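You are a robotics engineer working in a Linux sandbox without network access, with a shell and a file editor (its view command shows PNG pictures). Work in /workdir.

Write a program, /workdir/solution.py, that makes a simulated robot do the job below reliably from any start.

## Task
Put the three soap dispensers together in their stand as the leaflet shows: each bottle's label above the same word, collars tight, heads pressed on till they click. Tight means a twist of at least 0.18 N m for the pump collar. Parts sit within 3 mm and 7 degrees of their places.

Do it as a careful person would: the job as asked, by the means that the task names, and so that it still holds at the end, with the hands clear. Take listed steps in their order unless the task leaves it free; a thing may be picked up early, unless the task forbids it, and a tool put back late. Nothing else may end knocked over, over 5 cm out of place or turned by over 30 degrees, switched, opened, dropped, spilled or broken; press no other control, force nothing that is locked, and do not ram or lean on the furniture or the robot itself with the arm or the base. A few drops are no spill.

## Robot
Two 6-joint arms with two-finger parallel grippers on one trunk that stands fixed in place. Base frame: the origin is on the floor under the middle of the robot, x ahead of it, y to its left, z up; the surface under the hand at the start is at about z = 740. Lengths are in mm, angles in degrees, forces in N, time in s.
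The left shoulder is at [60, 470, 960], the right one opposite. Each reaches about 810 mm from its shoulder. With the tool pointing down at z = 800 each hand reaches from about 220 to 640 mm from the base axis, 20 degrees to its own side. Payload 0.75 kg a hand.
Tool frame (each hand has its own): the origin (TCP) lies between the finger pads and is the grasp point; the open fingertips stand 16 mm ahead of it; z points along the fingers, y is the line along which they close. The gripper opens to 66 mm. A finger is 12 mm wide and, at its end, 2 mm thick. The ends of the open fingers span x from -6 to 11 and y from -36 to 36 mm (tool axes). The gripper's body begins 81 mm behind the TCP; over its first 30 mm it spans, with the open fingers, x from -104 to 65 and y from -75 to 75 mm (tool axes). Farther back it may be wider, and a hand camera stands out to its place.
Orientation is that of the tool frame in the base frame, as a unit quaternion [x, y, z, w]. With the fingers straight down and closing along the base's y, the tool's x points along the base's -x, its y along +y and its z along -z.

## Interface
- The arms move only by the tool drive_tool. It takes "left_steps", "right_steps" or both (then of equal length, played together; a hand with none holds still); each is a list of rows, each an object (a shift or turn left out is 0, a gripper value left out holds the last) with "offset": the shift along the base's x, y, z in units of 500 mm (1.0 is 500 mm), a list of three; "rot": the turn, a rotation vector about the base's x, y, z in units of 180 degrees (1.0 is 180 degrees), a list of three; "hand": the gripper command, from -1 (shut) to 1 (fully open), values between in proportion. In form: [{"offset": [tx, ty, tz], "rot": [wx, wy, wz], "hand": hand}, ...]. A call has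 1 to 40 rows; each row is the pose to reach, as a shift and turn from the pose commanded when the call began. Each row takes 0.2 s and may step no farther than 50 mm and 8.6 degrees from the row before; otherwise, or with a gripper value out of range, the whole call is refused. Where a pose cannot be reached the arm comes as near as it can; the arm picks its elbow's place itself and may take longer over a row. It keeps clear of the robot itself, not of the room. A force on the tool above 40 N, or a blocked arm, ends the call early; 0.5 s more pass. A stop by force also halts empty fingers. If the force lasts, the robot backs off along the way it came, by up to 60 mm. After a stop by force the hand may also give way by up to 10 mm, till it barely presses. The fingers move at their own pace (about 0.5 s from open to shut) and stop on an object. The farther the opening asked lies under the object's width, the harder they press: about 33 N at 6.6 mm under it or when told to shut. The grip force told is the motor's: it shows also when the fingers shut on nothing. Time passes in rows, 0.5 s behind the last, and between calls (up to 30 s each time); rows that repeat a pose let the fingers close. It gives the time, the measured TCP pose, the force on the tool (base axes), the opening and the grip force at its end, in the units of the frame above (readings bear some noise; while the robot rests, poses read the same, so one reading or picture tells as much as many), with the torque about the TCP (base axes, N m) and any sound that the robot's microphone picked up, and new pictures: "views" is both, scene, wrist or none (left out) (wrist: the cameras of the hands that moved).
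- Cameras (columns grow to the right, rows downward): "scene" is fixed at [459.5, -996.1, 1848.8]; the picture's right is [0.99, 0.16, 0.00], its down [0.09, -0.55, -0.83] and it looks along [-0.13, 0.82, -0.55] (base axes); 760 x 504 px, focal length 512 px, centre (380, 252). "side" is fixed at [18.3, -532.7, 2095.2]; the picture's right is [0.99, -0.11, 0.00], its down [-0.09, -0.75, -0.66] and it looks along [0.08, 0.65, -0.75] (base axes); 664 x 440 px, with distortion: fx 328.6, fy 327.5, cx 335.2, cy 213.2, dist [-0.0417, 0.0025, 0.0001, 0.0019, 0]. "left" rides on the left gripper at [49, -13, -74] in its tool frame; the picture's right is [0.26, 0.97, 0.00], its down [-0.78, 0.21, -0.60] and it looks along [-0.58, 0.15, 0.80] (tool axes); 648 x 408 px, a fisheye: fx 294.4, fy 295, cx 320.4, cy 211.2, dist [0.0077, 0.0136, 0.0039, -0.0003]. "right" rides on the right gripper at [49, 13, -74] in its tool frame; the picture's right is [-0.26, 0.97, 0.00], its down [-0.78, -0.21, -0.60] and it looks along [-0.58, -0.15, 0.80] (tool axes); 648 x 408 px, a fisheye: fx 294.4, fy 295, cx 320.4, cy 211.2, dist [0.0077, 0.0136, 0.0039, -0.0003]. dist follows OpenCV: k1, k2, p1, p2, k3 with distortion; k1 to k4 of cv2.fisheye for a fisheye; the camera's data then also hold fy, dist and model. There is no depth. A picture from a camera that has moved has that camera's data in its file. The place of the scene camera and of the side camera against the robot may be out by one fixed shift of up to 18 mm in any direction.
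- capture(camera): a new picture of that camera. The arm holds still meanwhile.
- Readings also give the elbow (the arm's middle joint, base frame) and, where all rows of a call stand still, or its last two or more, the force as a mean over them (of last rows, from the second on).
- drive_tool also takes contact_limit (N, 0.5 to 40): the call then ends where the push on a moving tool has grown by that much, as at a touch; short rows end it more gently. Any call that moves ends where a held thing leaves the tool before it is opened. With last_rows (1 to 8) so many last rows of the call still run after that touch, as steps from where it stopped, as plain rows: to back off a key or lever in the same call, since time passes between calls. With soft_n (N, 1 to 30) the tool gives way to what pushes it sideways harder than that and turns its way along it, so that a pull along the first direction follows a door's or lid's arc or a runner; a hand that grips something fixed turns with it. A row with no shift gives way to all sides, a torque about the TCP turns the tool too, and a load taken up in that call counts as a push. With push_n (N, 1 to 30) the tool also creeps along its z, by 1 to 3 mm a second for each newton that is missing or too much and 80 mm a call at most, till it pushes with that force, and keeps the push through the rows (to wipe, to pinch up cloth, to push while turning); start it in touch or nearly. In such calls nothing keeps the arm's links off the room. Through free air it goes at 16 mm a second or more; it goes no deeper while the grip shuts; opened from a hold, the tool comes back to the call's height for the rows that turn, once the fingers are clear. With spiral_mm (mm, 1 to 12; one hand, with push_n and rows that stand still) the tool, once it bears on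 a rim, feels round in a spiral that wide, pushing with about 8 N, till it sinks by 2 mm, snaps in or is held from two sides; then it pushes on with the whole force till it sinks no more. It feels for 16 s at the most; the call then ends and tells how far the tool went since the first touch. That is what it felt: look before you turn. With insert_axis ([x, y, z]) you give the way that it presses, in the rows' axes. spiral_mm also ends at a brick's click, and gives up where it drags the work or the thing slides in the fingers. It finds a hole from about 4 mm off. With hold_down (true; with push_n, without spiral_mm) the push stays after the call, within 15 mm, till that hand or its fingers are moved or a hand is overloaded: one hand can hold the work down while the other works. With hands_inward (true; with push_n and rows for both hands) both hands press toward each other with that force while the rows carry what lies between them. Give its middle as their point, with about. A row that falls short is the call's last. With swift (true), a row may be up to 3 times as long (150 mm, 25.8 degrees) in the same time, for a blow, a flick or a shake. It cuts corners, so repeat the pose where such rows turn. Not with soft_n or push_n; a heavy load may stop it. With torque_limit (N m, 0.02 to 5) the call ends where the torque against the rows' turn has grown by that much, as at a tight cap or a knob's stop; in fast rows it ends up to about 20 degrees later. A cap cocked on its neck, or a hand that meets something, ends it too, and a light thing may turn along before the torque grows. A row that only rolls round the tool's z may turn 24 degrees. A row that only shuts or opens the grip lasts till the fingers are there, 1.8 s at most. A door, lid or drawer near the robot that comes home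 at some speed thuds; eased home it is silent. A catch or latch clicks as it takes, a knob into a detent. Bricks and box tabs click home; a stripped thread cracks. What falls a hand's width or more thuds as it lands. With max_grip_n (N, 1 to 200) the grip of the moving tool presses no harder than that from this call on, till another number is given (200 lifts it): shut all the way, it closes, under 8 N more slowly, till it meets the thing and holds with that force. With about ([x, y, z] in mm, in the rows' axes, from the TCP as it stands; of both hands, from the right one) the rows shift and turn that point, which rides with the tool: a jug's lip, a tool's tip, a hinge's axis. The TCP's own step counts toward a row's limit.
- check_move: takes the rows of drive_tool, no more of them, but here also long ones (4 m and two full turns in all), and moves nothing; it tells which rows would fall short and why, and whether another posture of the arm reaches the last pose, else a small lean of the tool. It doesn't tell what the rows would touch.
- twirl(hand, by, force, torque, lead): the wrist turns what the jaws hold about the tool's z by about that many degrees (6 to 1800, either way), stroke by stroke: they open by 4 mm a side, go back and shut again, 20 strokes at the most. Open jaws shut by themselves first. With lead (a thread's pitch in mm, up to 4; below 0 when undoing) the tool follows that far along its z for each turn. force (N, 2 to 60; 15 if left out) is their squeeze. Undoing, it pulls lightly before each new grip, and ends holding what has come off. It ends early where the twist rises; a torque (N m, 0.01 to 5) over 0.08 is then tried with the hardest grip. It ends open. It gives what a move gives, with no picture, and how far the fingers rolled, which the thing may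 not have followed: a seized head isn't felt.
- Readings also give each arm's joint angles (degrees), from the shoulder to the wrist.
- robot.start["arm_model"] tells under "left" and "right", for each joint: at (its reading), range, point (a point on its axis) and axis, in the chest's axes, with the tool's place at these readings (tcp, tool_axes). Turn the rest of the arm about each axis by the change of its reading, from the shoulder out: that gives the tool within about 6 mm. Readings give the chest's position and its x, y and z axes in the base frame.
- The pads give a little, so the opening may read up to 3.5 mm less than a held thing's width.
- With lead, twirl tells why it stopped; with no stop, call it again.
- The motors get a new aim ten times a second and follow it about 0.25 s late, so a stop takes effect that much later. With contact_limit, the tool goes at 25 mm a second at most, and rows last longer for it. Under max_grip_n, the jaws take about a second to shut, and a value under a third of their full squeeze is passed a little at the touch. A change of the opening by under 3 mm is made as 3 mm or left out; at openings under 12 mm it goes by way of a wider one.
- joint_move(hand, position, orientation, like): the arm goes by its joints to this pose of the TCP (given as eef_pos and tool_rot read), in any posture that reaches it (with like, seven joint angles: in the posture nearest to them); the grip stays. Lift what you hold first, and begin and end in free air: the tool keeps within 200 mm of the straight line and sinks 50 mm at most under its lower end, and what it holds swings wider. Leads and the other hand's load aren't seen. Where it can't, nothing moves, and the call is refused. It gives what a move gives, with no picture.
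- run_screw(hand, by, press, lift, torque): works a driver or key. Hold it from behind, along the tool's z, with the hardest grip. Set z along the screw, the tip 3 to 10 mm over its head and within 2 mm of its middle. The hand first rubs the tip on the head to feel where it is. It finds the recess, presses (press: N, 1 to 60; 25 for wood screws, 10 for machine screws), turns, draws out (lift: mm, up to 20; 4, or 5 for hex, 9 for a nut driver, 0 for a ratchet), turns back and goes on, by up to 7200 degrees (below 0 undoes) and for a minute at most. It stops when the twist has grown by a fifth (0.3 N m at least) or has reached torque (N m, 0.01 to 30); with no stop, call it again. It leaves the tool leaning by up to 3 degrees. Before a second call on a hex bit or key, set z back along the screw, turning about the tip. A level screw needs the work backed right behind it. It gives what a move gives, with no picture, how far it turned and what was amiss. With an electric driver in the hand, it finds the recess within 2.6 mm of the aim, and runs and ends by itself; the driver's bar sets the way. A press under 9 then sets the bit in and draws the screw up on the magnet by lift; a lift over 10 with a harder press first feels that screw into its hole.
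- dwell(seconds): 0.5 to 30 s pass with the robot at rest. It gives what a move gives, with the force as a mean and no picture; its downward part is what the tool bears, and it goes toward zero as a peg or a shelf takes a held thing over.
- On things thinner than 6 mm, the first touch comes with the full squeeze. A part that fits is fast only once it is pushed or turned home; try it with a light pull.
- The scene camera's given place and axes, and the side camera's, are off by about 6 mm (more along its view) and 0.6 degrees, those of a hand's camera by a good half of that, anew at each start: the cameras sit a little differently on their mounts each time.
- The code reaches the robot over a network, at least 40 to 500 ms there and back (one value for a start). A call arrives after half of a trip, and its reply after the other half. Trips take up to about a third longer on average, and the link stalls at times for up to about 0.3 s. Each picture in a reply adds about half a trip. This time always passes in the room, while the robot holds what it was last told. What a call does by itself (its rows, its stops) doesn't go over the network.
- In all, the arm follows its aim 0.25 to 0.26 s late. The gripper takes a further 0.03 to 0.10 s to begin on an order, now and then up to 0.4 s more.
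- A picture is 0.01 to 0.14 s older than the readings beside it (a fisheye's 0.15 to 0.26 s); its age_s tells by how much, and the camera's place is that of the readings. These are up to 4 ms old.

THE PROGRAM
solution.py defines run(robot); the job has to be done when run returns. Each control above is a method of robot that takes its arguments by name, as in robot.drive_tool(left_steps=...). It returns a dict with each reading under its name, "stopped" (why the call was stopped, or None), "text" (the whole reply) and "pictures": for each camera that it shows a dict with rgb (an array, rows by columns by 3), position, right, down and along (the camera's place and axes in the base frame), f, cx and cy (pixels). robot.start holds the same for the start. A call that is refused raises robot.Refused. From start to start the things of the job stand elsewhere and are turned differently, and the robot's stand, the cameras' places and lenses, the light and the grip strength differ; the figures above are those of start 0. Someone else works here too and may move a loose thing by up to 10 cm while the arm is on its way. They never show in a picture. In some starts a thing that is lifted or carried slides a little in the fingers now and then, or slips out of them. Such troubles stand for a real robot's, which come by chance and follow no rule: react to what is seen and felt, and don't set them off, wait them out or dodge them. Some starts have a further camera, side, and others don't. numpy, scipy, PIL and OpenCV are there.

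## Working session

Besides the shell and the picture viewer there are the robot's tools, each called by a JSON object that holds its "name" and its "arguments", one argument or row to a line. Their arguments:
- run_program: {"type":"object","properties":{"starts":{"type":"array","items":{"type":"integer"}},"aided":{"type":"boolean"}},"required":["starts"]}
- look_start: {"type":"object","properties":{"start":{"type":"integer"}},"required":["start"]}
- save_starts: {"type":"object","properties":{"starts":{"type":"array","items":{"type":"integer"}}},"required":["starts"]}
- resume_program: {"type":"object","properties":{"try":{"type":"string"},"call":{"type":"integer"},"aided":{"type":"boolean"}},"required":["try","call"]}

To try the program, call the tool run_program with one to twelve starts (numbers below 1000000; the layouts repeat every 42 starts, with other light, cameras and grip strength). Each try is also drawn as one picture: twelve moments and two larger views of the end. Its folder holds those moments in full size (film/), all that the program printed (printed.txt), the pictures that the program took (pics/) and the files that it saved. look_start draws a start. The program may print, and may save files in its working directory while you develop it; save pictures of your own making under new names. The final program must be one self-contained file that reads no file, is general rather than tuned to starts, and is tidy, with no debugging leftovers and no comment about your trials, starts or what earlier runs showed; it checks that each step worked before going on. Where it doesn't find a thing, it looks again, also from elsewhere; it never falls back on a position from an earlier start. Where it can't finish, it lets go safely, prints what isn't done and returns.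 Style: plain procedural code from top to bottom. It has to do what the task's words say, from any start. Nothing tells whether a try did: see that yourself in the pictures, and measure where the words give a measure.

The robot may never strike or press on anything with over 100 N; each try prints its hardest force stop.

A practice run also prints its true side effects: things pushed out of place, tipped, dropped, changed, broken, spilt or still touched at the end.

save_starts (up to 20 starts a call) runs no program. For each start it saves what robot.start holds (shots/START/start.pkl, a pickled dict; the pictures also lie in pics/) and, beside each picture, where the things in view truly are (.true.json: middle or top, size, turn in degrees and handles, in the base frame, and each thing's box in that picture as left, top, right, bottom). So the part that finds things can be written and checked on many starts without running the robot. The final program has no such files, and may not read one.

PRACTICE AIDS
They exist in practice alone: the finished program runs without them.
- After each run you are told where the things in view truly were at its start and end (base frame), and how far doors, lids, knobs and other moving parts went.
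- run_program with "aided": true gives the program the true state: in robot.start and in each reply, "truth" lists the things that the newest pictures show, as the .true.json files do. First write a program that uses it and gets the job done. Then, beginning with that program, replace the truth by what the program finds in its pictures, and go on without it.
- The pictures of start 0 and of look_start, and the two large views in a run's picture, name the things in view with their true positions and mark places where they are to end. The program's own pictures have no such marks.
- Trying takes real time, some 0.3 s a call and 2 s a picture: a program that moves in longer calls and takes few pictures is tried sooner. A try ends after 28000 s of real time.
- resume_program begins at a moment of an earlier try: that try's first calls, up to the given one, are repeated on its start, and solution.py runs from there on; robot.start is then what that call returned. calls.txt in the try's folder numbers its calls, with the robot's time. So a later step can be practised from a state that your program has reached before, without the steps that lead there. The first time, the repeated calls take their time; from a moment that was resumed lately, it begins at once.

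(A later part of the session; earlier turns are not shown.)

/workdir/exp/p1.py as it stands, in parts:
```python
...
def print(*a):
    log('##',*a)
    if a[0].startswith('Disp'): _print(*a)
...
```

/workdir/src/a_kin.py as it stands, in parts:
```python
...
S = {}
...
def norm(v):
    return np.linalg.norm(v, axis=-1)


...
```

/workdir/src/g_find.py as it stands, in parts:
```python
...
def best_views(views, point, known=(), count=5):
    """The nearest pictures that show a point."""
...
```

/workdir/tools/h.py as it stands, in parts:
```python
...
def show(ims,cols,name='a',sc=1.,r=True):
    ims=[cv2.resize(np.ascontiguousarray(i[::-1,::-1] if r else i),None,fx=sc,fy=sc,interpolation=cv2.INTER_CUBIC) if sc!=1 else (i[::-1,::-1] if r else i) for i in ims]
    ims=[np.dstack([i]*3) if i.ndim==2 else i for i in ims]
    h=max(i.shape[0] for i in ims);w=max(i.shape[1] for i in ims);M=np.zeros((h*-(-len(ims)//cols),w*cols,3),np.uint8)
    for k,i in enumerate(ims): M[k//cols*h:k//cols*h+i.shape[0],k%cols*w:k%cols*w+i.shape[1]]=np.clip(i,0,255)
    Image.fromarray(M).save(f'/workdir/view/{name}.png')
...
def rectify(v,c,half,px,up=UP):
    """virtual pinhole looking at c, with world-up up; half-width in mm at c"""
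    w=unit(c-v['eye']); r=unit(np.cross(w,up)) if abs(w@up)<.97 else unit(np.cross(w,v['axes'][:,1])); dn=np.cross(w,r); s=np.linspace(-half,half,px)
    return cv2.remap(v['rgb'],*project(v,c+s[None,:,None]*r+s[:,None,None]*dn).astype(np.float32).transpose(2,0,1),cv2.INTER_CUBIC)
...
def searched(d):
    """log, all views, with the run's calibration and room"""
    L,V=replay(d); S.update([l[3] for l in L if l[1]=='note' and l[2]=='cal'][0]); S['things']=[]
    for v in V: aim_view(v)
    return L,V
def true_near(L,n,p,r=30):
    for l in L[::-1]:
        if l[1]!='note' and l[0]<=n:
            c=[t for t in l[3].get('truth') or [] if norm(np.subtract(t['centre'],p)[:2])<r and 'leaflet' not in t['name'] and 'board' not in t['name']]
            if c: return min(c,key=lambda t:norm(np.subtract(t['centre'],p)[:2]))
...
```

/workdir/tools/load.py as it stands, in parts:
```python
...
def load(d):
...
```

```bash
cd /workdir; cat tools/devlog.py exp/dev.py exp/p1.py tools/build.sh; echo ------; cat tools/h.py; echo ------; cat tools/mock.py; echo; ls tools; ls shots | wc -l; ls /tmp/scene*.pkl
```

```text
import pickle as _pk, time as _tm
np.set_printoptions(precision=2,suppress=True,linewidth=200)
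class Logged:
    def __init__(s,robot):
        s.r=robot; s.Refused=robot.Refused; s.start=robot.start; s.f=open('log.pkl','wb'); s.n=0; s.truth=robot.start.get('truth'); s.put('start',{},robot.start); s.last=robot.start
    def put(s,name,kw,o):
        d={k:v for k,v in o.items() if k not in('pictures',)}
        d['pictures']={c:{k:v for k,v in p.items() if k!='rgb'} for c,p in o.get('pictures',{}).items()}
        _pk.dump((s.n,name,kw,d,_tm.time(),_tm.process_time()),s.f); s.f.flush()
    def note(s,tag,data):
        _pk.dump((s.n,'note',tag,data,_tm.time(),_tm.process_time()),s.f); s.f.flush()
    def __getattr__(s,name):
        def f(**kw):
            o=getattr(s.r,name)(**kw); s.n+=1; s.put(name,kw,o)
            if 'truth' in o: s.truth=o['truth']
            s.last=o
            return o
        return f
KIND={'seal':'seal','collar':'collar','spring':'spring','head':'head','soap':'pump','bottle':'bottle','stand':'stand','board':'rack'}
def log(*a):
    with open('dev.txt','a') as f: f.write(' '.join(map(str,['%d %.0fs'%(S['robot'].n,S['reply']['clock']),*a]))+'\n')
def extra(o): return [l[:150] for l in o['text'].splitlines() if not l.startswith(('left_','right_','clock','chest','left joints','right joints','stops so far','head pan'))]
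def bare(t): return {k:v for k,v in t.items() if k not in('views','on','shape','pieces','skin')}
def truth_of(t):
    c=[u for u in S['robot'].truth or [] if 'leaflet' not in u['name'] and [v for n,v in KIND.items() if n in u['name']][:1]==[t['kind']]]
    if not c: return None
    u=min(c,key=lambda u:norm(u['centre']-middle_of(t))); return 'T',[int(x) for x in u['centre'][:2]],u['yaw'],u['tilt'] or 0,u['foot_top_z']
def say(t): return '%s%s %s yaw %.0f tilt %.0f'%(t['kind'],t.get('colour','')[:1],t['p'].round(1),heading(t['R'][:,0]),tilt_of(t['R'])) if 'kind' in t else '-'
def scene(tag): S['robot'].note(tag,dict({k:S[k] for k in ('offset','shift','lean','mount','board','leaflets','table','wood')},things=[bare(t) for t in S['things']]))
def traced(name,after=None,before=None):
    f=globals()[name]
    def g(*a,**k):
        if before: before(*a,**k)
        r=f(*a,**k)
        if after: after(r,*a,**k)
        return r
    globals()[name]=g
traced('find_pose',lambda r,kinds,spot,views,known,names,tilts:(log('pose',spot[:2],kinds,len(tilts),say(r),'merit %.2f score %.2f'%(r['merit'],r.get('score',0))),S['robot'].note('pose',(kinds,spot,names,tilts,bare(r),[bare(t) for t in known]))))
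traced('look_round',lambda r,p,*a,**k:log('looked',p,[(v['hand'],int(norm(v['eye']-p))) for v in r]))
traced('play',lambda r,aims,gaps,**k:extra(r) and log('  !',extra(r)))
traced('search',lambda r,v:(log('searched',len(S['things']),'cpu %.0f'%_tm.process_time()),scene('scene')))
traced('find_leaflets',lambda r,*a:(scene('cal'),log('room cpu %.0f'%_tm.process_time())))
def dv(t): return '%s %s s%.2f'%(say(t),truth_of(t),t.get('score',0))
def pl(p): return 'inf' if p['cost']==np.inf else '%s cost %.0f grip %.0f/%.0f'%(p['hand'],p['cost'],heading(-p['grip'][:,0]),tilt_of(-p['grip'])*np.sign(-p['grip'][2,0]+1e-9))
_fit=fit
def fit(t,views,spread,*a,**k):
    import sys
    r=_fit(t,views,spread,*a,**k); who=sys._getframe(1).f_code.co_name
    if who=='<genexpr>': who=sys._getframe(2).f_code.co_name
    if who in('pick','look_at_load','look_at_seat','inspect','set_down','tighten','pull','check_stack'):
        log('   ',who,t['kind'],'d',(r['p']-t['p']).round(1),rotvec(r['R']@t['R'].T).round(1),'s%.2f/%d'%(r['score'],r['count']),truth_of(r) or '')
        S['robot'].note('fit',(who,bare(t),bare(r),[v['hand'] for v in views],spread))
    return r
traced('fit_part',before=lambda t,k,p:log('FIT',dv(t),'pocket',k,pl(p),'cpu %.0f'%_tm.process_time()))
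traced('relay',before=lambda t,p:log('RELAY',dv(t),pl(p),'to',p['p'].round(),'lean %.0f'%tilt_of(p['R']),'cpu %.0f'%_tm.process_time()))
traced('pull',before=lambda w:log('PULL',dv(w[0]),'to',say(w[-1])))
traced('plan_pull',lambda r,w:log('   ',pl(r),r['contact'],r['count']))
traced('haul',lambda r,h,p,R,f:log('    haul',(place_of(h,STAND_CONTACT)-p).round(1),rotvec(pose(h)[1]@R.T).round(1),f.round(),opening(h)))
traced('tighten',before=lambda s:log('TIGHTEN',dv(s[3])))
traced('turn_collar',lambda r,h,c,a,s,**k:log('    turn %.0f'%c['turned'],'twist %.2f'%twist_felt(h),opening(h),(place_of(h,np.array([0,0,16.]))-c['p']).round(1),'STOP' if r else ''))
traced('carry_to',lambda r,h,p,R,level=0.,speed=10,within=0.:log('    carry %.0f'%p[2],(place_of(h,on_thing(S['held'][h]['hold'],level*UP))-p-level*R[:,2]).round(1)))
traced('is_gripping',lambda r,h,w:log('    grip',opening(h),r))
traced('put_back',before=lambda h:log('PUT BACK',h))
traced('look_again',before=lambda:log('LOOK AGAIN',S['lost']))
traced('bear_down',lambda r,h,f,*a,**k:log('    press',f,place_of(h)[2].round(1)))
traced('look_for_label',lambda r,b:log('    label',b['colour'],b['label'].round(2)))
_print=print
def print(*a):
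    log('##',*a)
    if a[0].startswith('Disp'): _print(*a)
MOST_TROUBLES=9
_run=run
def run(robot):
    try: _run(Logged(robot))
    finally: scene('end')
    if S['robot'].truth: final_report()
def final_report():
    st=of_kind('stand')
    if st and any(S['stacks']):
        for k in (-1,1): look_round(on_thing(st[0],[0,45*k,110]),1,130)
        for h in HANDS: park(h)
_trim=trim_aim
def trim_aim(h,goal):
    (p,R),(g,G)=forward(h,S['q'][h]),forward(h,goal); S['robot'].note('trim',(h,p-g,rotvec(G.T@R),S['trims'][h],goal))
    if norm(p-g)>6: log('   trim',h,(p-g).round(1),S['trims'][h])
    _trim(h,goal)
#!/bin/bash
# usage: build.sh expfile
cd /workdir; cat src/*.py tools/devlog.py exp/dev.py "$@" > solution.py; python -m py_compile solution.py && wc -l solution.py
------
import sys,pickle,json,time,os,glob
os.environ['OPENBLAS_NUM_THREADS']='1'
for _f in sorted(glob.glob('/workdir/src/*.py')): exec(compile(open(_f).read(),_f,'exec'))
exec(open('/workdir/tools/load.py').read())
np.set_printoptions(precision=2,suppress=True,linewidth=200)
def reset():
    S.clear(); S.update({k:{} for k in ('q','aim','mount','view')},snaps=0,held=dict.fromkeys(HANDS),failed=[])
    for k,n in (('offset',6),('slack',6),('shift',3),('lean',3)): S[k]={h:np.zeros(n) for h in HANDS}
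def replay(d,upto=10**9,frm=0):
    reset(); V=[]; L=load(d)
    for l in L:
        if l[1]=='note' or l[0]>upto: continue
        o=l[3]
        if 'left_eef_pos' not in o: continue
        for c,p in o['pictures'].items():
            if c in HANDS: p['rgb']=rgb(p)
        take(o)
        for h in HANDS:
            if h in o['pictures']: v=S['view'][h]; v['n']=l[0]; v['file']=o['pictures'][h]['file']; V.append(v)
    return L,V
def truths(L):
    T={}
    for l in L:
        if l[1]!='note':
            for t in l[3].get('truth') or []: T.setdefault((t['name'],tuple(t['centre'])),t)
    return list(T.values())
def show(ims,cols,name='a',sc=1.,r=True):
    ims=[cv2.resize(np.ascontiguousarray(i[::-1,::-1] if r else i),None,fx=sc,fy=sc,interpolation=cv2.INTER_CUBIC) if sc!=1 else (i[::-1,::-1] if r else i) for i in ims]
    ims=[np.dstack([i]*3) if i.ndim==2 else i for i in ims]
    h=max(i.shape[0] for i in ims);w=max(i.shape[1] for i in ims);M=np.zeros((h*-(-len(ims)//cols),w*cols,3),np.uint8)
    for k,i in enumerate(ims): M[k//cols*h:k//cols*h+i.shape[0],k%cols*w:k%cols*w+i.shape[1]]=np.clip(i,0,255)
    Image.fromarray(M).save(f'/workdir/view/{name}.png')
def calibrated(d,upto=10**9,nsurvey=10):
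    L,V=replay(d,upto); f=d+'/cal.pkl'
    if os.path.exists(f): S.update(pickle.load(open(f,'rb')))
    else:
        Vs=[v for v in V if v['n']<=nsurvey]; calibrate(Vs,matched_rays(Vs)); pickle.dump({k:S[k] for k in ('offset','shift','lean')},open(f,'wb'))
    for v in V: aim_view(v)
    return L,V
def rectify(v,c,half,px,up=UP):
    """virtual pinhole looking at c, with world-up up; half-width in mm at c"""
    w=unit(c-v['eye']); r=unit(np.cross(w,up)) if abs(w@up)<.97 else unit(np.cross(w,v['axes'][:,1])); dn=np.cross(w,r); s=np.linspace(-half,half,px)
    return cv2.remap(v['rgb'],*project(v,c+s[None,:,None]*r+s[:,None,None]*dn).astype(np.float32).transpose(2,0,1),cv2.INTER_CUBIC)
KIND={'seal':'seal','collar':'collar','spring':'spring','head':'head','soap':'pump','bottle':'bottle','stand':'stand'}
def from_truth(t):
    k=[v for n,v in KIND.items() if n in t['name']][0]; p=np.array(t['centre'],float); p[2]=t['foot_top_z'][0] if k!='pump' else t['foot_top_z'][1]-29
    yaw=(t['yaw'] or 0)+(-90 if k in('stand','bottle','head') else 0)
    return new_thing(k,p,rot_z(yaw))
def overlay(v,things,c,half,px,covers=()):
    im=rectify(v,c,half,px); w=unit(c-v['eye']); r=unit(np.cross(w,UP)) if abs(w@UP)<.97 else unit(np.cross(w,v['axes'][:,1])); dn=np.cross(w,r)
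    for t in things:
        P=seen_outline(t,v,covers)[0]-v['eye']; P=P/(P@w)[:,None]*norm(c-v['eye']); uv=(np.stack([P@r,P@dn],1)/half+1)/2*(px-1)
        for u in uv.round().astype(int):
            if 0<=u[0]<px and 0<=u[1]<px: im[u[1],u[0]]=(0,255,255)
    return im
def logged(d):
    L,V=replay(d); S.update([l[3] for l in L if l[1]=='note' and l[2]=='cal'][0])
    for v in V: aim_view(v)
    return L,V
def view_at(V,n,h=None): return [v for v in V if v['n']<=n and (h is None or v['hand']==h)][-1]
def survey_of(d):
    """calibrated survey views and the start's truth"""
    r=int(os.path.basename(d)[:3])
    if r==8: L,V=calibrated(d,12,12); n=12
    elif r==9: L,V=calibrated(d,10,12); n=10
    else:
        n=[l[0] for l in load(d) if l[1]=='note' and l[2]=='cal'][0]; L,V=replay(d,n); S.update([l[3] for l in L if l[1]=='note' and l[2]=='cal'][0])
        for v in V: aim_view(v)
    T=[]
    for t in truths([l for l in L if l[0]<=n]):
        if not any(u['name']==t['name'] and norm(np.subtract(u['centre'],t['centre']))<6 for u in T): T.append(t)
    return V,T
def all_runs():
    D={}
    for d in sorted(glob.glob('/workdir/runs/0*')):
        if 8<=int(os.path.basename(d)[:3])<=14: D.setdefault(int(d.split('start')[1])%42,[]).append(d)
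    return D
def rebuilt(t): return dict(new_thing(t['kind'],t['p'],t['R']),**t) if 'kind' in t else t
def searched(d):
    """log, all views, with the run's calibration and room"""
    L,V=replay(d); S.update([l[3] for l in L if l[1]=='note' and l[2]=='cal'][0]); S['things']=[]
    for v in V: aim_view(v)
    return L,V
def true_near(L,n,p,r=30):
    for l in L[::-1]:
        if l[1]!='note' and l[0]<=n:
            c=[t for t in l[3].get('truth') or [] if norm(np.subtract(t['centre'],p)[:2])<r and 'leaflet' not in t['name'] and 'board' not in t['name']]
            if c: return min(c,key=lambda t:norm(np.subtract(t['centre'],p)[:2]))
def scene_at(d,n):
    """state of a run at its last search up to call n"""
    reset(); L=load(d); sc=[l[3] for l in L if l[1]=='note' and l[2] in('scene','end') and l[0]<=n][-1]
    S.update(sc); S['things']=[rebuilt(t) for t in sc['things']]; S.update(failed=[],empty=[],troubles=0)
    st=of_kind('stand')[0]; S['stacks']=[sorted([t for t in S['things'] if t['kind'] in STEPS and norm((t['p']-on_thing(st,[0,k*PITCH,0]))[:2])<9],key=lambda t:STEPS.index(t['kind'])) for k in(-1,0,1)]
    return L
def why(t,tilts=None):
    others=standing_things([t]); c=on_thing(t,contact_on_thing(t))
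    for h in HANDS:
        for tilt in tilts or TILTS+STEEP_TILTS*is_tilted(t):
            best=None
            for yaw in GRIP_YAWS.get(t['kind'],SPINS):
                R=t['R']@tool_frame(yaw,tilt); r=raised(t,c,R); q=joints_for(h,c+r*UP,R,contact_on_tool(t),2); q2=joints_for(h,c+r*UP+45*approach(t,R),R,contact_on_tool(t),2)
                if q is None or q2 is None: continue
                a,b=clearance(h,q,wide_gap(t),others); a2,b2=clearance(h,q2,66,others); k=min(b,b2,8)-r
                if best is None or k>best[0]: best=k,'%s tilt %d yaw %d raised %.1f ground %.1f beside %.1f %.1f q3 %.0f q5 %.0f'%(h[0],tilt,yaw,r,a,b,b2,q[2],q[4])
            if best: print('   ',best[1])
------
import sys,os,pickle,copy,time
os.environ['OPENBLAS_NUM_THREADS']='1'
import glob
for _f in sorted(glob.glob('/workdir/src/*.py'))+['/workdir/tools/devlog.py','/workdir/exp/dev.py']: exec(compile(open(_f).read(),_f,'exec'))
W=[]; EV=[]
def sag_and_friction(h,q): return np.zeros(6),np.zeros(6)
GIVE=np.zeros(6)
def keep_view(h,p): S['view'][h]=dict(hand=h,tool=pose(h),eye=place_of(h,S['mount'][h][0]))
def true_of(t,r=14):
    c=[w for w in W if w['kind']==t['kind'] and norm(middle_of(w)-middle_of(t))<r]
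    return min(c,key=lambda w:norm(middle_of(w)-middle_of(t))) if c else None
def fit(t,views,spread,covers=(),rounds=7,axes=None):
    w=true_of(t)
    if w is None: return dict(t,score=.1,count=100)
    R=w['R'] if t['kind'] in('bottle','head','stand') else rot(unit(np.cross(t['R'][:,2],w['R'][:,2]))*np.degrees(np.arccos(np.clip(t['R'][:,2]@w['R'][:,2],-1,1))))@t['R']
    if t['kind']=='spring' and t['R'][:,2]@w['R'][:,2]<0: R=t['R']
    return dict(t,p=middle_of(w)-R@t['middle'],R=R,score=.65,count=100)
def read_label(b,v): b['label']=np.array([1.,0,0,0])
def search(views):
    for w in W:
        if not any(true_of(t) is w for t in S['things']):
            t=dict(w,score=.6,label=np.array([1.,0,0,0])); S['things'].append(square_up(t) if t['kind'] not in('stand','rack') else t)
def prepare(robot):
    S.update(robot=robot, q={}, aim={}, trims=dict.fromkeys(HANDS,0), mount={}, view={}, wood={}, held=dict.fromkeys(HANDS), snaps=0, surveys=1,troubles=0, things=[], stacks=[[], [], []], lost=[], doubt=[], empty=[], failed=[])
    for name, size in (('offset', 6), ('shift', 3), ('lean', 3)): S[name] = {hand: np.zeros(size) for hand in HANDS}
    S.update({k:SC[k] for k in('board','leaflets','table')}); S['mount']={h:(np.array([49,13.*SIDE[h],-74]),None) for h in HANDS}
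    take(robot.start); S['aim']=dict(S['q']); return [1]
def press_home(h,s): S['snaps']+=1; true_of(dict(S['held'][h],p=place_of(h,S['held'][h]['hold']['p'])))['snap']=1
class M:
    class Refused(Exception): pass
    def __init__(s):
        s.c={'left':(np.array([330,60,1000.]),tool_frame(-10)),'right':(np.array([400,-330,960.]),tool_frame(-20,20))}; s.o=dict(clock=0,pictures={},text='',stopped=None); s.held={}; s.turn=0; s.worst={}
        for h in HANDS: s.o.update({h+'_eef_pos':list(s.c[h][0]),h+'_tool_rot':list(Rotation.from_matrix(s.c[h][1]).as_quat()),h+'_opening':66.})
        s.start=dict(s.o)
    def hit(s,what,v):
        if v<0 and v<s.worst.get(what,0)-1: s.worst[what]=v; log('   COLLISION',what,'%.1f'%v); EV.append('%s %.0f@%d'%(what,v,S['robot'].n))
    def drive_tool(s,views=None,**kw):
        o=dict(s.o,pictures={},stopped=None,text='')
        for h in HANDS:
            rows=kw.get(h+'_steps')
            if not rows: continue
            assert 1<=len(rows)<=40,len(rows); p0,R0=s.c[h]; n=len(rows); o[h+'_wrist_torque']=[0,0,0]
            for r in rows:
                p,R=p0+500*np.array(r['offset']),rot(180*np.array(r['rot']))@R0; a=rotvec(R@s.c[h][1].T)
                assert norm(p-s.c[h][0])<50 and (norm(a)<8.6 or norm(a)<24 and norm(np.cross(a,R[:,2]))<.5),(norm(p-s.c[h][0]),a)
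                s.c[h]=p,R; w=s.held.get(h); q=inverse(h,p,R)
                if np.any(q<JOINT_LOW-7) or np.any(q>JOINT_HIGH+7): s.hit('joint',-np.maximum(JOINT_LOW-q,q-JOINT_HIGH).max())
                if w is not None:
                    follow_tool(w,p,R)
                    if w['kind']=='collar' and w.get('on'):
                        w['tw']=w.get('tw',0)-a[2]; w['p']=w['on']-UP*min(6,w['tw']/120); w['R']=np.eye(3)
                        if w['tw']>728:
                            o[h+'_wrist_torque']=[0,0,(w['tw']-728)*.1]
                            if 'torque_limit' in kw: o['stopped']='torque'; break
                    else:
                        sk=on_thing(w,w['skin']); s.hit('load-ground',over_ground(sk).min()+3); s.hit('load-leaflet',from_leaflets(sk).min()+6)
                        for u in W:
                            if u is not w and not(norm((u['p']-w['p'])[:2])<6 or w['kind']=='pump' and u['kind']=='rack'): s.hit('%s-%s'%(w['kind'],u['kind']),distance(u['shape'],in_thing(u,sk)).min()+1)
                if 'hand' in r:
                    gap=33*(r['hand']+1)
                    if gap==0 and w is None:
                        c=[u for u in W if u['kind'] in GRIPS and norm(on_thing(u,contact_on_thing(u))-p-R@contact_on_tool(u))<9 or u['kind']=='stand' and distance(u['shape'],in_thing(u,p+R@STAND_CONTACT))<0]
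                        c.sort(key=lambda u:-GRIPS.get(u['kind'],[0])[0])
                        if c: w=s.held[h]=c[0]; keep_hold(w,p,R); gap=GRIPS[w['kind']][0]-1 if w['kind']!='stand' else 38 if abs(in_thing(w,p)[1])<90 else 19
                    elif gap==0: gap=o[h+'_opening']
                    elif w is not None:
                        del s.held[h]
                        if w['kind']=='stand': pass
                        elif w['p'][2]>S['board']['p'][2]+10 and tilt_of(w['R'])<5:
                            if not w.get('on',np.zeros(1)).any() if 0 else 'on' not in w:
                                w['p']=w['p']-UP*{'bottle':2,'seal':3.2,'pump':2,'collar':1,'spring':3,'head':4.5}[w['kind']]; w['on']=w['p'].copy().view(np.ndarray).tolist()
                        elif tilt_of(w['R'])<45: w.update(at_rest(w,middle_of(w),rot(unit(np.cross(w['R'][:,2],UP))*tilt_of(w['R']))@w['R']))
                        else: w.update(at_rest(w,middle_of(w),w['R']))
                    o[h+'_opening']=gap
                ab,be=clearance(h,q,o[h+'_opening'],[u for u in W if u is not s.held.get(h)]); s.hit('ground',ab); s.hit('hand',be+1)
            o[h+'_eef_pos']=list(p); o[h+'_tool_rot']=list(Rotation.from_matrix(R).as_quat())
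            if views: o['pictures'][h]={}
        o['clock']=s.o['clock']+.2*n+.8; s.o=o; return o
exec(compile(open('/workdir/exp/p1.py').read(),'p1','exec'))
_print=lambda *a:None
import builtins
for k in sys.argv[1:]:
    SC=pickle.load(open('/tmp/scene%s.pkl'%k,'rb')); W[:]=[dict(new_thing(t['kind'],t['p'],t['R']),**{n:t[n] for n in('colour','colours') if n in t}) for t in SC['things']]; EV.clear()
    os.makedirs('/tmp/mock/%s'%k,exist_ok=True); os.chdir('/tmp/mock/%s'%k); open('dev.txt','w'); t0=time.process_time()
    run(M()); D=open('dev.txt').read()
    builtins.print(k,len(W),[len(s) for s in S['stacks']],'relays',D.count('RELAY'),'pulls',D.count('PULL'),'troubles',S['troubles'],'calls',S['robot'].n,'t %.0f cpu %.0f'%(S['reply']['clock'],time.process_time()-t0),EV,flush=True)

an1.py
an2.py
anch.py
anom.py
base0.py
build.sh
cal008.pkl
cal1.py
cal2.py
cal3.py
calls.py
cam0.py
devlog.py
dims.py
fitk.py
h.py
kin.py
kin0.py
load.py
mkscenes.py
mock.py
mock0.py
mont.py
rows.py
servo.py
sfm.py
slk.py
slkfit.py
sub.py
t1.py
t10.py
t11.py
t12.py
t13.py
t2.py
t3.py
t4.py
t5.py
t6.py
t7.py
t8.py
t9.py
tab.py
tab2.py
tips.py
48
/tmp/scene0.pkl
/tmp/scene1.pkl
/tmp/scene10.pkl
/tmp/scene11.pkl
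/tmp/scene12.pkl
/tmp/scene13.pkl
/tmp/scene15.pkl
/tmp/scene17.pkl
/tmp/scene18.pkl
/tmp/scene2.pkl
/tmp/scene21.pkl
/tmp/scene22.pkl
/tmp/scene24.pkl
/tmp/scene28.pkl
/tmp/scene29.pkl
/tmp/scene3.pkl
/tmp/scene30.pkl
/tmp/scene31.pkl
/tmp/scene32.pkl
/tmp/scene33.pkl
/tmp/scene35.pkl
/tmp/scene36.pkl
/tmp/scene37.pkl
/tmp/scene39.pkl
/tmp/scene4.pkl
/tmp/scene40.pkl
/tmp/scene41.pkl
/tmp/scene5.pkl
/tmp/scene6.pkl
/tmp/scene7.pkl
/tmp/scene8.pkl
```

```bash
cd /workdir; cat tools/anom.py tools/mkscenes.py tools/load.py; python tools/anom.py 2>&1 | head -90
```

```text
exec(open('/workdir/tools/h.py').read())
D=all_runs(); print(sorted(set(range(42))-set(D)))
for k in range(42):
    T={}
    for f in glob.glob('shots/%d/pics/*.true.json'%k):
        j=json.load(open(f)); j=j if isinstance(j,list) else j.get('things',j)
        for t in j: T[t['name'],tuple(t['centre'])]=t
    for d in D.get(k,[])[-1:]:
        L=load(d)
        for t in truths([l for l in L if l[0]<=10]): T[t['name'],tuple(t['centre'])]=t
    out=[]; seen=[]
    for t in T.values():
        if 'leaflet' in t['name'] or 'board' in t['name']: continue
        if any(n==t['name'] and norm(np.subtract(c,t['centre']))<6 for n,c in seen): continue
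        seen.append((t['name'],t['centre']))
        if t.get('tilt') and t['tilt']>2: out.append('%s %s t%s y%s z%s'%(t['name'].replace('dispenser ','').replace('pump ',''),[int(c) for c in t['centre']],t['tilt'],t['yaw'],t.get('foot_top_z')))
    s=''
    if os.path.exists('/tmp/scene%d.pkl'%k):
        sc=pickle.load(open('/tmp/scene%d.pkl'%k,'rb')); b=sc['board']; r=[t for t in sc['things'] if t['kind']=='rack']; st=[t for t in sc['things'] if t['kind']=='stand']
        s='front %.0f y %.0f..%.0f'%(b['p'][0]-175,b['p'][1]-440,b['p'][1]+440)+''.join(' %s(%.0f,%.0f,%.0f)'%(t['kind'][:2],*t['p'][:2],heading(t['R'][:,0])) for t in r+st)
    print(k,len(seen),s,*out,sep=' | ')
exec(open('/workdir/tools/h.py').read())
D=all_runs()
for d in sorted(glob.glob('/workdir/runs/015_*')): D.setdefault(int(d.split('start')[1])%42,[]).append(d)
for k in sorted(D)[int(sys.argv[1])::2]:
    d=D[k][-1]; t0=time.process_time()
    if '015_' in d: L,VV=searched(d); n=[l[0] for l in L if l[1]=='note' and l[2]=='cal'][0]; V=[v for v in VV if v['n']<=n]; more=[v for v in VV if v['n']>n]; T=truths([l for l in L if l[0]<=n])
    else:
        V,T=survey_of(d); more=[]; S['wood']={}; learn_wood(V); find_board(V); find_leaflets(V,matched_rays(V))
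    S.update(things=[],stacks=[[],[],[]],empty=[])
    def look_round(p,*a,**k): return [v for v in more if norm(v['eye']-p)<230]
    search(V); keep={n:S[n] for n in('board','leaflets','table')}
    pickle.dump(dict(keep,things=[{n:v for n,v in t.items() if n!='views'} for t in S['things']]),open('/tmp/scene%d.pkl'%k,'wb'))
    out=[]
    for t in S['things']:
        if t['kind'] in('rack','pump','stand'): continue
        c=[u for u in T if [v for n,v in KIND.items() if n in u['name']][:1]==[t['kind']] and 'board' not in u['name'] and norm((np.array(u['centre'])-middle_of(t))[:2])<28]
        if not c or is_tilted(t) or (c[0]['tilt'] or 0)>5: out.append('%s%s t%.0f s%.2f true %s'%(t['kind'],middle_of(t)[:2].round(),tilt_of(t['R']),t['score'],c[0]['tilt'] if c else '?'))
    print(k,len(S['things']),[n for n in GRIPS if len(of_kind(n))<3],out,'%.0fs'%(time.process_time()-t0),flush=True)
import pickle,glob,json,numpy as np
from PIL import Image
def load(d):
    L=[];f=open(d+'/log.pkl','rb')
    while True:
        try: L.append(pickle.load(f))
        except (EOFError,pickle.UnpicklingError): break
    files={c:sorted(glob.glob(f'{d}/pics/*_{c}.png'),key=lambda s:int(s.split('/')[-1].split('_')[0])) for c in ('left','right','scene','side')}
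    for l in L:
        if l[1]!='note':
            for c,p in l[3]['pictures'].items():
                if files[c]: p['file']=files[c].pop(0)
    return L
def rgb(p): return np.array(Image.open(p['file']).convert('RGB'))
[9, 14, 16, 19, 20, 23, 25, 26, 27, 34, 38]
0 | 17 | front 268 y -241..639 ra(545,-90,0) st(570,177,165) | green bottle [601, 712, 765] t90 y-17.0 z[740.0, 790.0]
1 | 16 | front 274 y -258..622 ra(550,-108,-0) st(466,190,170) | green bottle [608, 681, 765] t90 y-81.0 z[740.0, 790.0]
2 | 16 | front 283 y -298..582 ra(555,-150,-1) st(519,141,179)
3 | 18 | front 268 y -459..421 ra(542,-309,-0) st(504,-19,180) | collar [450, 435, 756] t29 y-16.0 z[738.0, 774.0]
4 | 17 | front 286 y -234..646 ra(551,-87,-2) st(512,240,-5) | neck seal [639, 390, 751] t72 y-43.0 z[735.0, 766.0]
5 | 17 | front 230 y -514..366 ra(498,-366,-1) st(465,-75,179) | green bottle [464, 458, 765] t90 y1.0 z[740.0, 790.0]
6 | 17 | front 235 y -471..409 ra(502,-323,-2) st(470,-32,179)
7 | 16 | front 273 y -280..600 ra(541,-131,-1) st(508,159,179)
8 | 18 | front 266 y -259..621 ra(542,-109,-0) st(587,264,7) | neck seal [631, 543, 750] t65 y-33.0 z[735.0, 765.0]
9 | 16 | 
10 | 17 | front 284 y -246..634 ra(566,-93,2) st(506,107,-90)
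11 | 16 | front 237 y -361..519 ra(506,-213,-1) st(447,70,-17)
12 | 16 | front 284 y -218..662 ra(545,-73,-2) st(519,219,177)
13 | 17 | front 265 y -363..517 ra(541,-213,0) st(523,39,4) | green bottle [472, 602, 765] t90 y-71.0 z[740.0, 790.0]
14 | 16 | 
15 | 19 | front 285 y -264..616 ra(561,-114,0) st(608,137,-180)
16 | 16 | 
17 | 16 | front 229 y -484..396 ra(512,-329,2) st(525,-21,6) | green bottle [612, 186, 794] t45 y180.0 z[739.0, 850.0] | collar [503, 407, 757] t34 y143.0 z[736.0, 778.0]
18 | 16 | front 281 y -260..620 ra(553,-111,-1) st(516,179,180) | head [653, 169, 749] t80 y107.0 z[729.0, 770.0]
19 | 16 | 
20 | 16 | 
21 | 18 | front 287 y -396..484 ra(561,-246,-0) st(583,105,13) | orange bottle [559, 557, 765] t90 y-177.0 z[740.0, 790.0]
22 | 19 | front 321 y -226..654 ra(602,-74,1) st(555,216,-179)
23 | 16 | 
24 | 18 | front 267 y -180..700 ra(542,-31,-0) st(475,328,-174) | spring [652, 266, 748] t180 y20.0 z[740.0, 756.0] | head [655, -112, 750] t180 y10.0 z[740.0, 761.0]
25 | 16 | 
26 | 16 | 
27 | 16 | 
28 | 16 | front 276 y -357..523 ra(557,-205,1) st(511,85,-179) | green bottle [479, 548, 800] t15 y46.0 z[739.0, 861.0]
29 | 18 | front 273 y -263..617 ra(550,-113,0) st(551,206,25) | green bottle [522, 696, 765] t90 y-24.0 z[740.0, 790.0] | neck seal [544, 626, 750] t62 y-119.0 z[734.0, 765.0]
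30 | 17 | front 330 y -319..561 ra(594,-172,-2) st(566,119,178) | neck seal [695, 494, 750] t67 y143.0 z[735.0, 765.0]
31 | 19 | front 272 y -476..404 ra(548,-324,0) st(514,-71,92)
32 | 17 | front 285 y -273..607 ra(561,-123,-0) st(418,201,-86) | spring [655, 295, 748] t90 y86.0 z[737.0, 759.0] | spring [439, -298, 748] t180 y-35.0 z[740.0, 756.0]
33 | 16 | front 332 y -305..575 ra(605,-156,-0) st(567,134,180)
34 | 16 | 
35 | 17 | front 286 y -288..592 ra(550,-142,-2) st(521,150,178) | green bottle [517, 665, 765] t90 y129.0 z[740.0, 790.0]
36 | 18 | front 268 y -376..504 ra(547,-225,1) st(503,66,-179) | blue bottle [664, 174, 795] t42 y0.0 z[739.0, 852.0]
37 | 18 | front 282 y -508..372 ra(560,-355,1) st(518,-66,-179) | head [653, -318, 749] t80 y61.0 z[729.0, 770.0]
38 | 16 | 
39 | 18 | front 287 y -235..645 ra(566,-83,1) st(521,207,-179)
40 | 16 | front 277 y -356..524 ra(554,-205,0) st(512,86,-180) | spring [648, 271, 748] t90 y-89.0 z[740.0, 757.0]
41 | 17 | front 244 y -347..533 ra(509,-200,-2) st(479,91,178) | blue bottle [498, 601, 765] t90 y-17.0 z[740.0, 790.0]
```

```bash
cd /workdir; cat > /tmp/tt.py <<'E'
exec(open('/workdir/tools/load.py').read())
import time
t0=None
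for d in sorted(glob.glob('runs/01[67]*')):
    L=load(d); t0=t0 or L[0][4]
    print(d,'start %.0f end %.0f dur %.0f cpu %.0f calls %d pics %d sim %.0f'%(L[0][4]-t0,L[-1][4]-t0,L[-1][4]-L[0][4],L[-1][5],L[-1][0],len(glob.glob(d+'/pics/*.png')),[l for l in L if l[1]!='note'][-1][3]['clock']), time.ctime(L[0][4]))
E
python /tmp/tt.py
```

```text
runs/016_start1013 start 0 end 976 dur 976 cpu 125 calls 162 pics 77 sim 540 Sat Dec 26 10:29:30 2026
runs/016_start1014 start 60 end 1356 dur 1296 cpu 133 calls 300 pics 118 sim 857 Sat Dec 26 10:30:30 2026
runs/016_start1020 start 1 end 3938 dur 3937 cpu 240 calls 744 pics 236 sim 2057 Sat Dec 26 10:29:30 2026
runs/016_start1023 start -2 end 2442 dur 2444 cpu 92 calls 535 pics 147 sim 1348 Sat Dec 26 10:29:28 2026
runs/016_start1030 start 55 end 2873 dur 2818 cpu 255 calls 423 pics 287 sim 1779 Sat Dec 26 10:30:25 2026
runs/016_start1047 start 4 end 2335 dur 2331 cpu 94 calls 534 pics 140 sim 1250 Sat Dec 26 10:29:34 2026
runs/017_start1056 start 4862 end 7091 dur 2228 cpu 136 calls 377 pics 108 sim 958 Sat Dec 26 11:50:32 2026
runs/017_start1059 start 4752 end 8896 dur 4144 cpu 556 calls 511 pics 266 sim 2066 Sat Dec 26 11:48:41 2026
runs/017_start1064 start 4753 end 7399 dur 2646 cpu 170 calls 404 pics 122 sim 1135 Sat Dec 26 11:48:43 2026
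runs/017_start1066 start 4749 end 8279 dur 3530 cpu 501 calls 415 pics 213 sim 1829 Sat Dec 26 11:48:39 2026
runs/017_start1069 start 4804 end 6198 dur 1394 cpu 154 calls 179 pics 90 sim 656 Sat Dec 26 11:49:34 2026
runs/017_start1070 start 4799 end 7188 dur 2389 cpu 142 calls 398 pics 109 sim 1066 Sat Dec 26 11:49:29 2026
runs/017_start1073 start 4803 end 6915 dur 2111 cpu 180 calls 344 pics 116 sim 954 Sat Dec 26 11:49:33 2026
runs/017_start1075 start 4865 end 7446 dur 2581 cpu 165 calls 467 pics 125 sim 1161 Sat Dec 26 11:50:35 2026
runs/017_start1076 start 4865 end 7815 dur 2950 cpu 255 calls 468 pics 161 sim 1404 Sat Dec 26 11:50:35 2026
runs/017_start1077 start 4802 end 7612 dur 2810 cpu 151 calls 445 pics 114 sim 1156 Sat Dec 26 11:49:31 2026
runs/017_start1084 start 4863 end 7512 dur 2649 cpu 143 calls 449 pics 121 sim 1247 Sat Dec 26 11:50:32 2026
runs/017_start1088 start 4753 end 9838 dur 5085 cpu 412 calls 699 pics 348 sim 2464 Sat Dec 26 11:48:43 2026
```

```bash
cd /workdir; cat > /tmp/v1.py <<'E'
exec(open('/workdir/tools/h.py').read())
d='runs/017_start1066'; L,V=searched(d); n=[l[0] for l in L if l[1]=='note' and l[2]=='cal'][0]
print(true_near(L,10**9,np.array([666,327,750]),40)); print(S['leaflets'],S['board']['p'])
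c=np.array([666,327,750.]); V0=[v for v in V if v['n']<=n]
vs=best_views(V0,c,(),4); vs2=best_views([v for v in V if v['n']>n],c,(),8)
show([rectify(v,c,45,300) for v in vs+vs2],4,r=False); print([(v['n'],int(norm(v['eye']-c))) for v in vs+vs2])
E
python /tmp/v1.py; grep -n "pose\|##" runs/017_start1066/dev.txt | sed -n 1,40p | cut -c1-170
```

```text
None
(array([664.91,  92.91, 741.93]), array([-0.87,  0.01,  0.5 ])) [459.94  89.78 753.93]
[(8, 372), (10, 433), (4, 520), (1, 520), (361, 160), (362, 163), (399, 166), (391, 170), (359, 188), (392, 188), (373, 189), (404, 193)]
2:11 60s pose [440.  362.5] ['bottle'] 1 bottle [439.3 354.9 755.1] yaw -3 tilt 0 merit 0.82 score 0.68
3:11 60s pose [450.  487.5] ['bottle'] 1 bottle [446.6 490.9 754.7] yaw 45 tilt 0 merit 0.78 score 0.63
4:11 60s pose [335. 360.] ['bottle'] 1 bottle [329.3 356.1 754.7] yaw 52 tilt 0 merit 0.76 score 0.62
5:11 60s pose [612.5 155. ] ['seal'] 2 seal [611.9 155.4 755.2] yaw 0 tilt 0 merit 0.87 score 0.69
6:11 60s pose [417.5  82.5] ['seal'] 2 seal [416.9  83.5 754.6] yaw 26 tilt 0 merit 0.88 score 0.70
7:11 60s pose [380. 495.] ['seal'] 2 seal [379.6 495.6 754. ] yaw 19 tilt 0 merit 0.87 score 0.69
8:11 60s pose [ 425.  -277.5] ['collar', 'head', 'spring'] 2 head [ 423.5 -276.8  754.3] yaw -8 tilt 0 merit 0.87 score 0.71
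9:11 60s pose [ 395. -220.] ['collar', 'head', 'spring'] 2 head [ 395.1 -221.3  754.1] yaw -179 tilt 0 merit 0.85 score 0.69
10:11 60s pose [430.  252.5] ['collar', 'head', 'spring'] 2 collar [427.7 248.5 755.2] yaw 5 tilt 0 merit 0.85 score 0.70
11:11 60s pose [ 350. -280.] ['collar', 'head', 'spring'] 2 head [ 349.7 -276.8  753.7] yaw -98 tilt 0 merit 0.87 score 0.71
12:11 60s pose [520.  362.5] ['collar', 'spring'] 2 collar [513.  358.1 754.9] yaw -37 tilt 0 merit 0.81 score 0.65
13:11 60s pose [425.   0.] ['collar', 'spring'] 2 spring [423.6  -2.  755.2] yaw -8 tilt 0 merit 0.65 score 0.51
14:11 60s pose [332.5  37.5] ['collar', 'spring'] 2 spring [330.2  39.3 753.5] yaw 0 tilt 0 merit 0.64 score 0.52
15:11 60s pose [417.5 -37.5] ['collar', 'spring'] 2 spring [417.6 -40.9 755.5] yaw 0 tilt 0 merit 0.68 score 0.55
16:11 60s pose [627.5 515. ] ['collar'] 2 collar [634.9 513.6 753.8] yaw 0 tilt 0 merit 0.13 score 0.13
17:11 60s pose [282.5 525. ] ['collar'] 2 collar [288.2 516.2 752.8] yaw 0 tilt 0 merit 0.18 score 0.18
18:11 60s pose [ 295. -350.] ['collar'] 2 collar [ 298.4 -338.8  753.4] yaw 0 tilt 0 merit 0.16 score 0.16
19:11 60s pose [ 635.  -342.5] ['collar'] 2 collar [ 636.1 -331.1  753.4] yaw 0 tilt 0 merit 0.24 score 0.24
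20:11 60s pose [500.  527.5] ['collar'] 2 collar [496.7 519.1 753.2] yaw 0 tilt 0 merit 0.14 score 0.14
21:11 60s pose [ 365. -350.] ['collar'] 2 collar [ 361.3 -338.8  753.4] yaw 0 tilt 0 merit 0.15 score 0.15
22:11 60s pose [457.5 527.5] ['collar'] 2 collar [455.5 516.2 753.8] yaw 0 tilt 0 merit 0.31 score 0.31
23:11 60s pose [630. 180.] ['collar'] 2 collar [635.2 178.8 754.4] yaw 0 tilt 0 merit 0.19 score 0.19
24:11 60s pose [435. 530.] ['collar'] 2 collar [437.1 521.2 753.6] yaw 0 tilt 0 merit 0.21 score 0.21
26:14 105s pose [627.5 515. ] ['collar'] 2 collar [614.9 515.7 752.4] yaw 0 tilt 0 merit 0.14 score 0.14
27:14 105s pose [627.5 515. ] ['collar'] 6 collar [626.1 513.8 756.6] yaw -22 tilt 114 merit 0.34 score 0.38
29:16 128s pose [282.5 525. ] ['collar'] 2 collar [289.1 519.  752.4] yaw 0 tilt 0 merit 0.18 score 0.18
30:16 128s pose [282.5 525. ] ['collar'] 6 collar [274.9 513.1 772.9] yaw 173 tilt 126 merit 0.32 score 0.36
32:19 155s pose [ 295. -350.] ['collar'] 2 collar [ 297.3 -340.3  753.7] yaw 0 tilt 0 merit 0.13 score 0.13
33:19 155s pose [ 295. -350.] ['collar'] 6 collar [ 309.  -330.6  770.7] yaw -179 tilt 90 merit 0.30 score 0.30
35:21 178s pose [ 635.  -342.5] ['collar'] 2 collar [ 629.4 -332.1  753.7] yaw 0 tilt 0 merit 0.23 score 0.23
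36:21 178s pose [ 635.  -342.5] ['collar'] 6 collar [ 628.8 -331.3  753.6] yaw -10 tilt 35 merit 0.27 score 0.31
38:25 209s pose [500.  527.5] ['collar'] 2 collar [495.4 525.6 754.7] yaw 0 tilt 0 merit 0.10 score 0.10
39:25 209s pose [500.  527.5] ['collar'] 6 collar [489.9 509.7 748.2] yaw 59 tilt 43 merit 0.20 score 0.24
41:28 237s pose [ 365. -350.] ['collar'] 2 collar [ 360.  -337.4  754.6] yaw 0 tilt 0 merit 0.14 score 0.14
42:28 237s pose [ 365. -350.] ['collar'] 6 collar [ 373.8 -348.2  771.9] yaw -88 tilt 90 merit 0.21 score 0.21
45:40 314s pose [282.5 527.5] ['collar'] 2 collar [288.  516.8 752.6] yaw 0 tilt 0 merit 0.20 score 0.20
46:40 314s pose [ 640. -215.] ['collar'] 2 collar [ 635.  -215.6  752.6] yaw 0 tilt 0 merit 0.24 score 0.24
47:40 314s pose [275.  502.5] ['collar'] 2 collar [286.5 508.7 752.2] yaw 0 tilt 0 merit 0.21 score 0.20
48:40 314s pose [ 290. -335.] ['collar'] 2 collar [ 299.5 -337.   753.5] yaw 0 tilt 0 merit 0.17 score 0.17
49:40 314s pose [ 640. -270.] ['collar'] 2 collar [ 631.3 -262.8  753.9] yaw 0 tilt 0 merit 0.20 score 0.20
```

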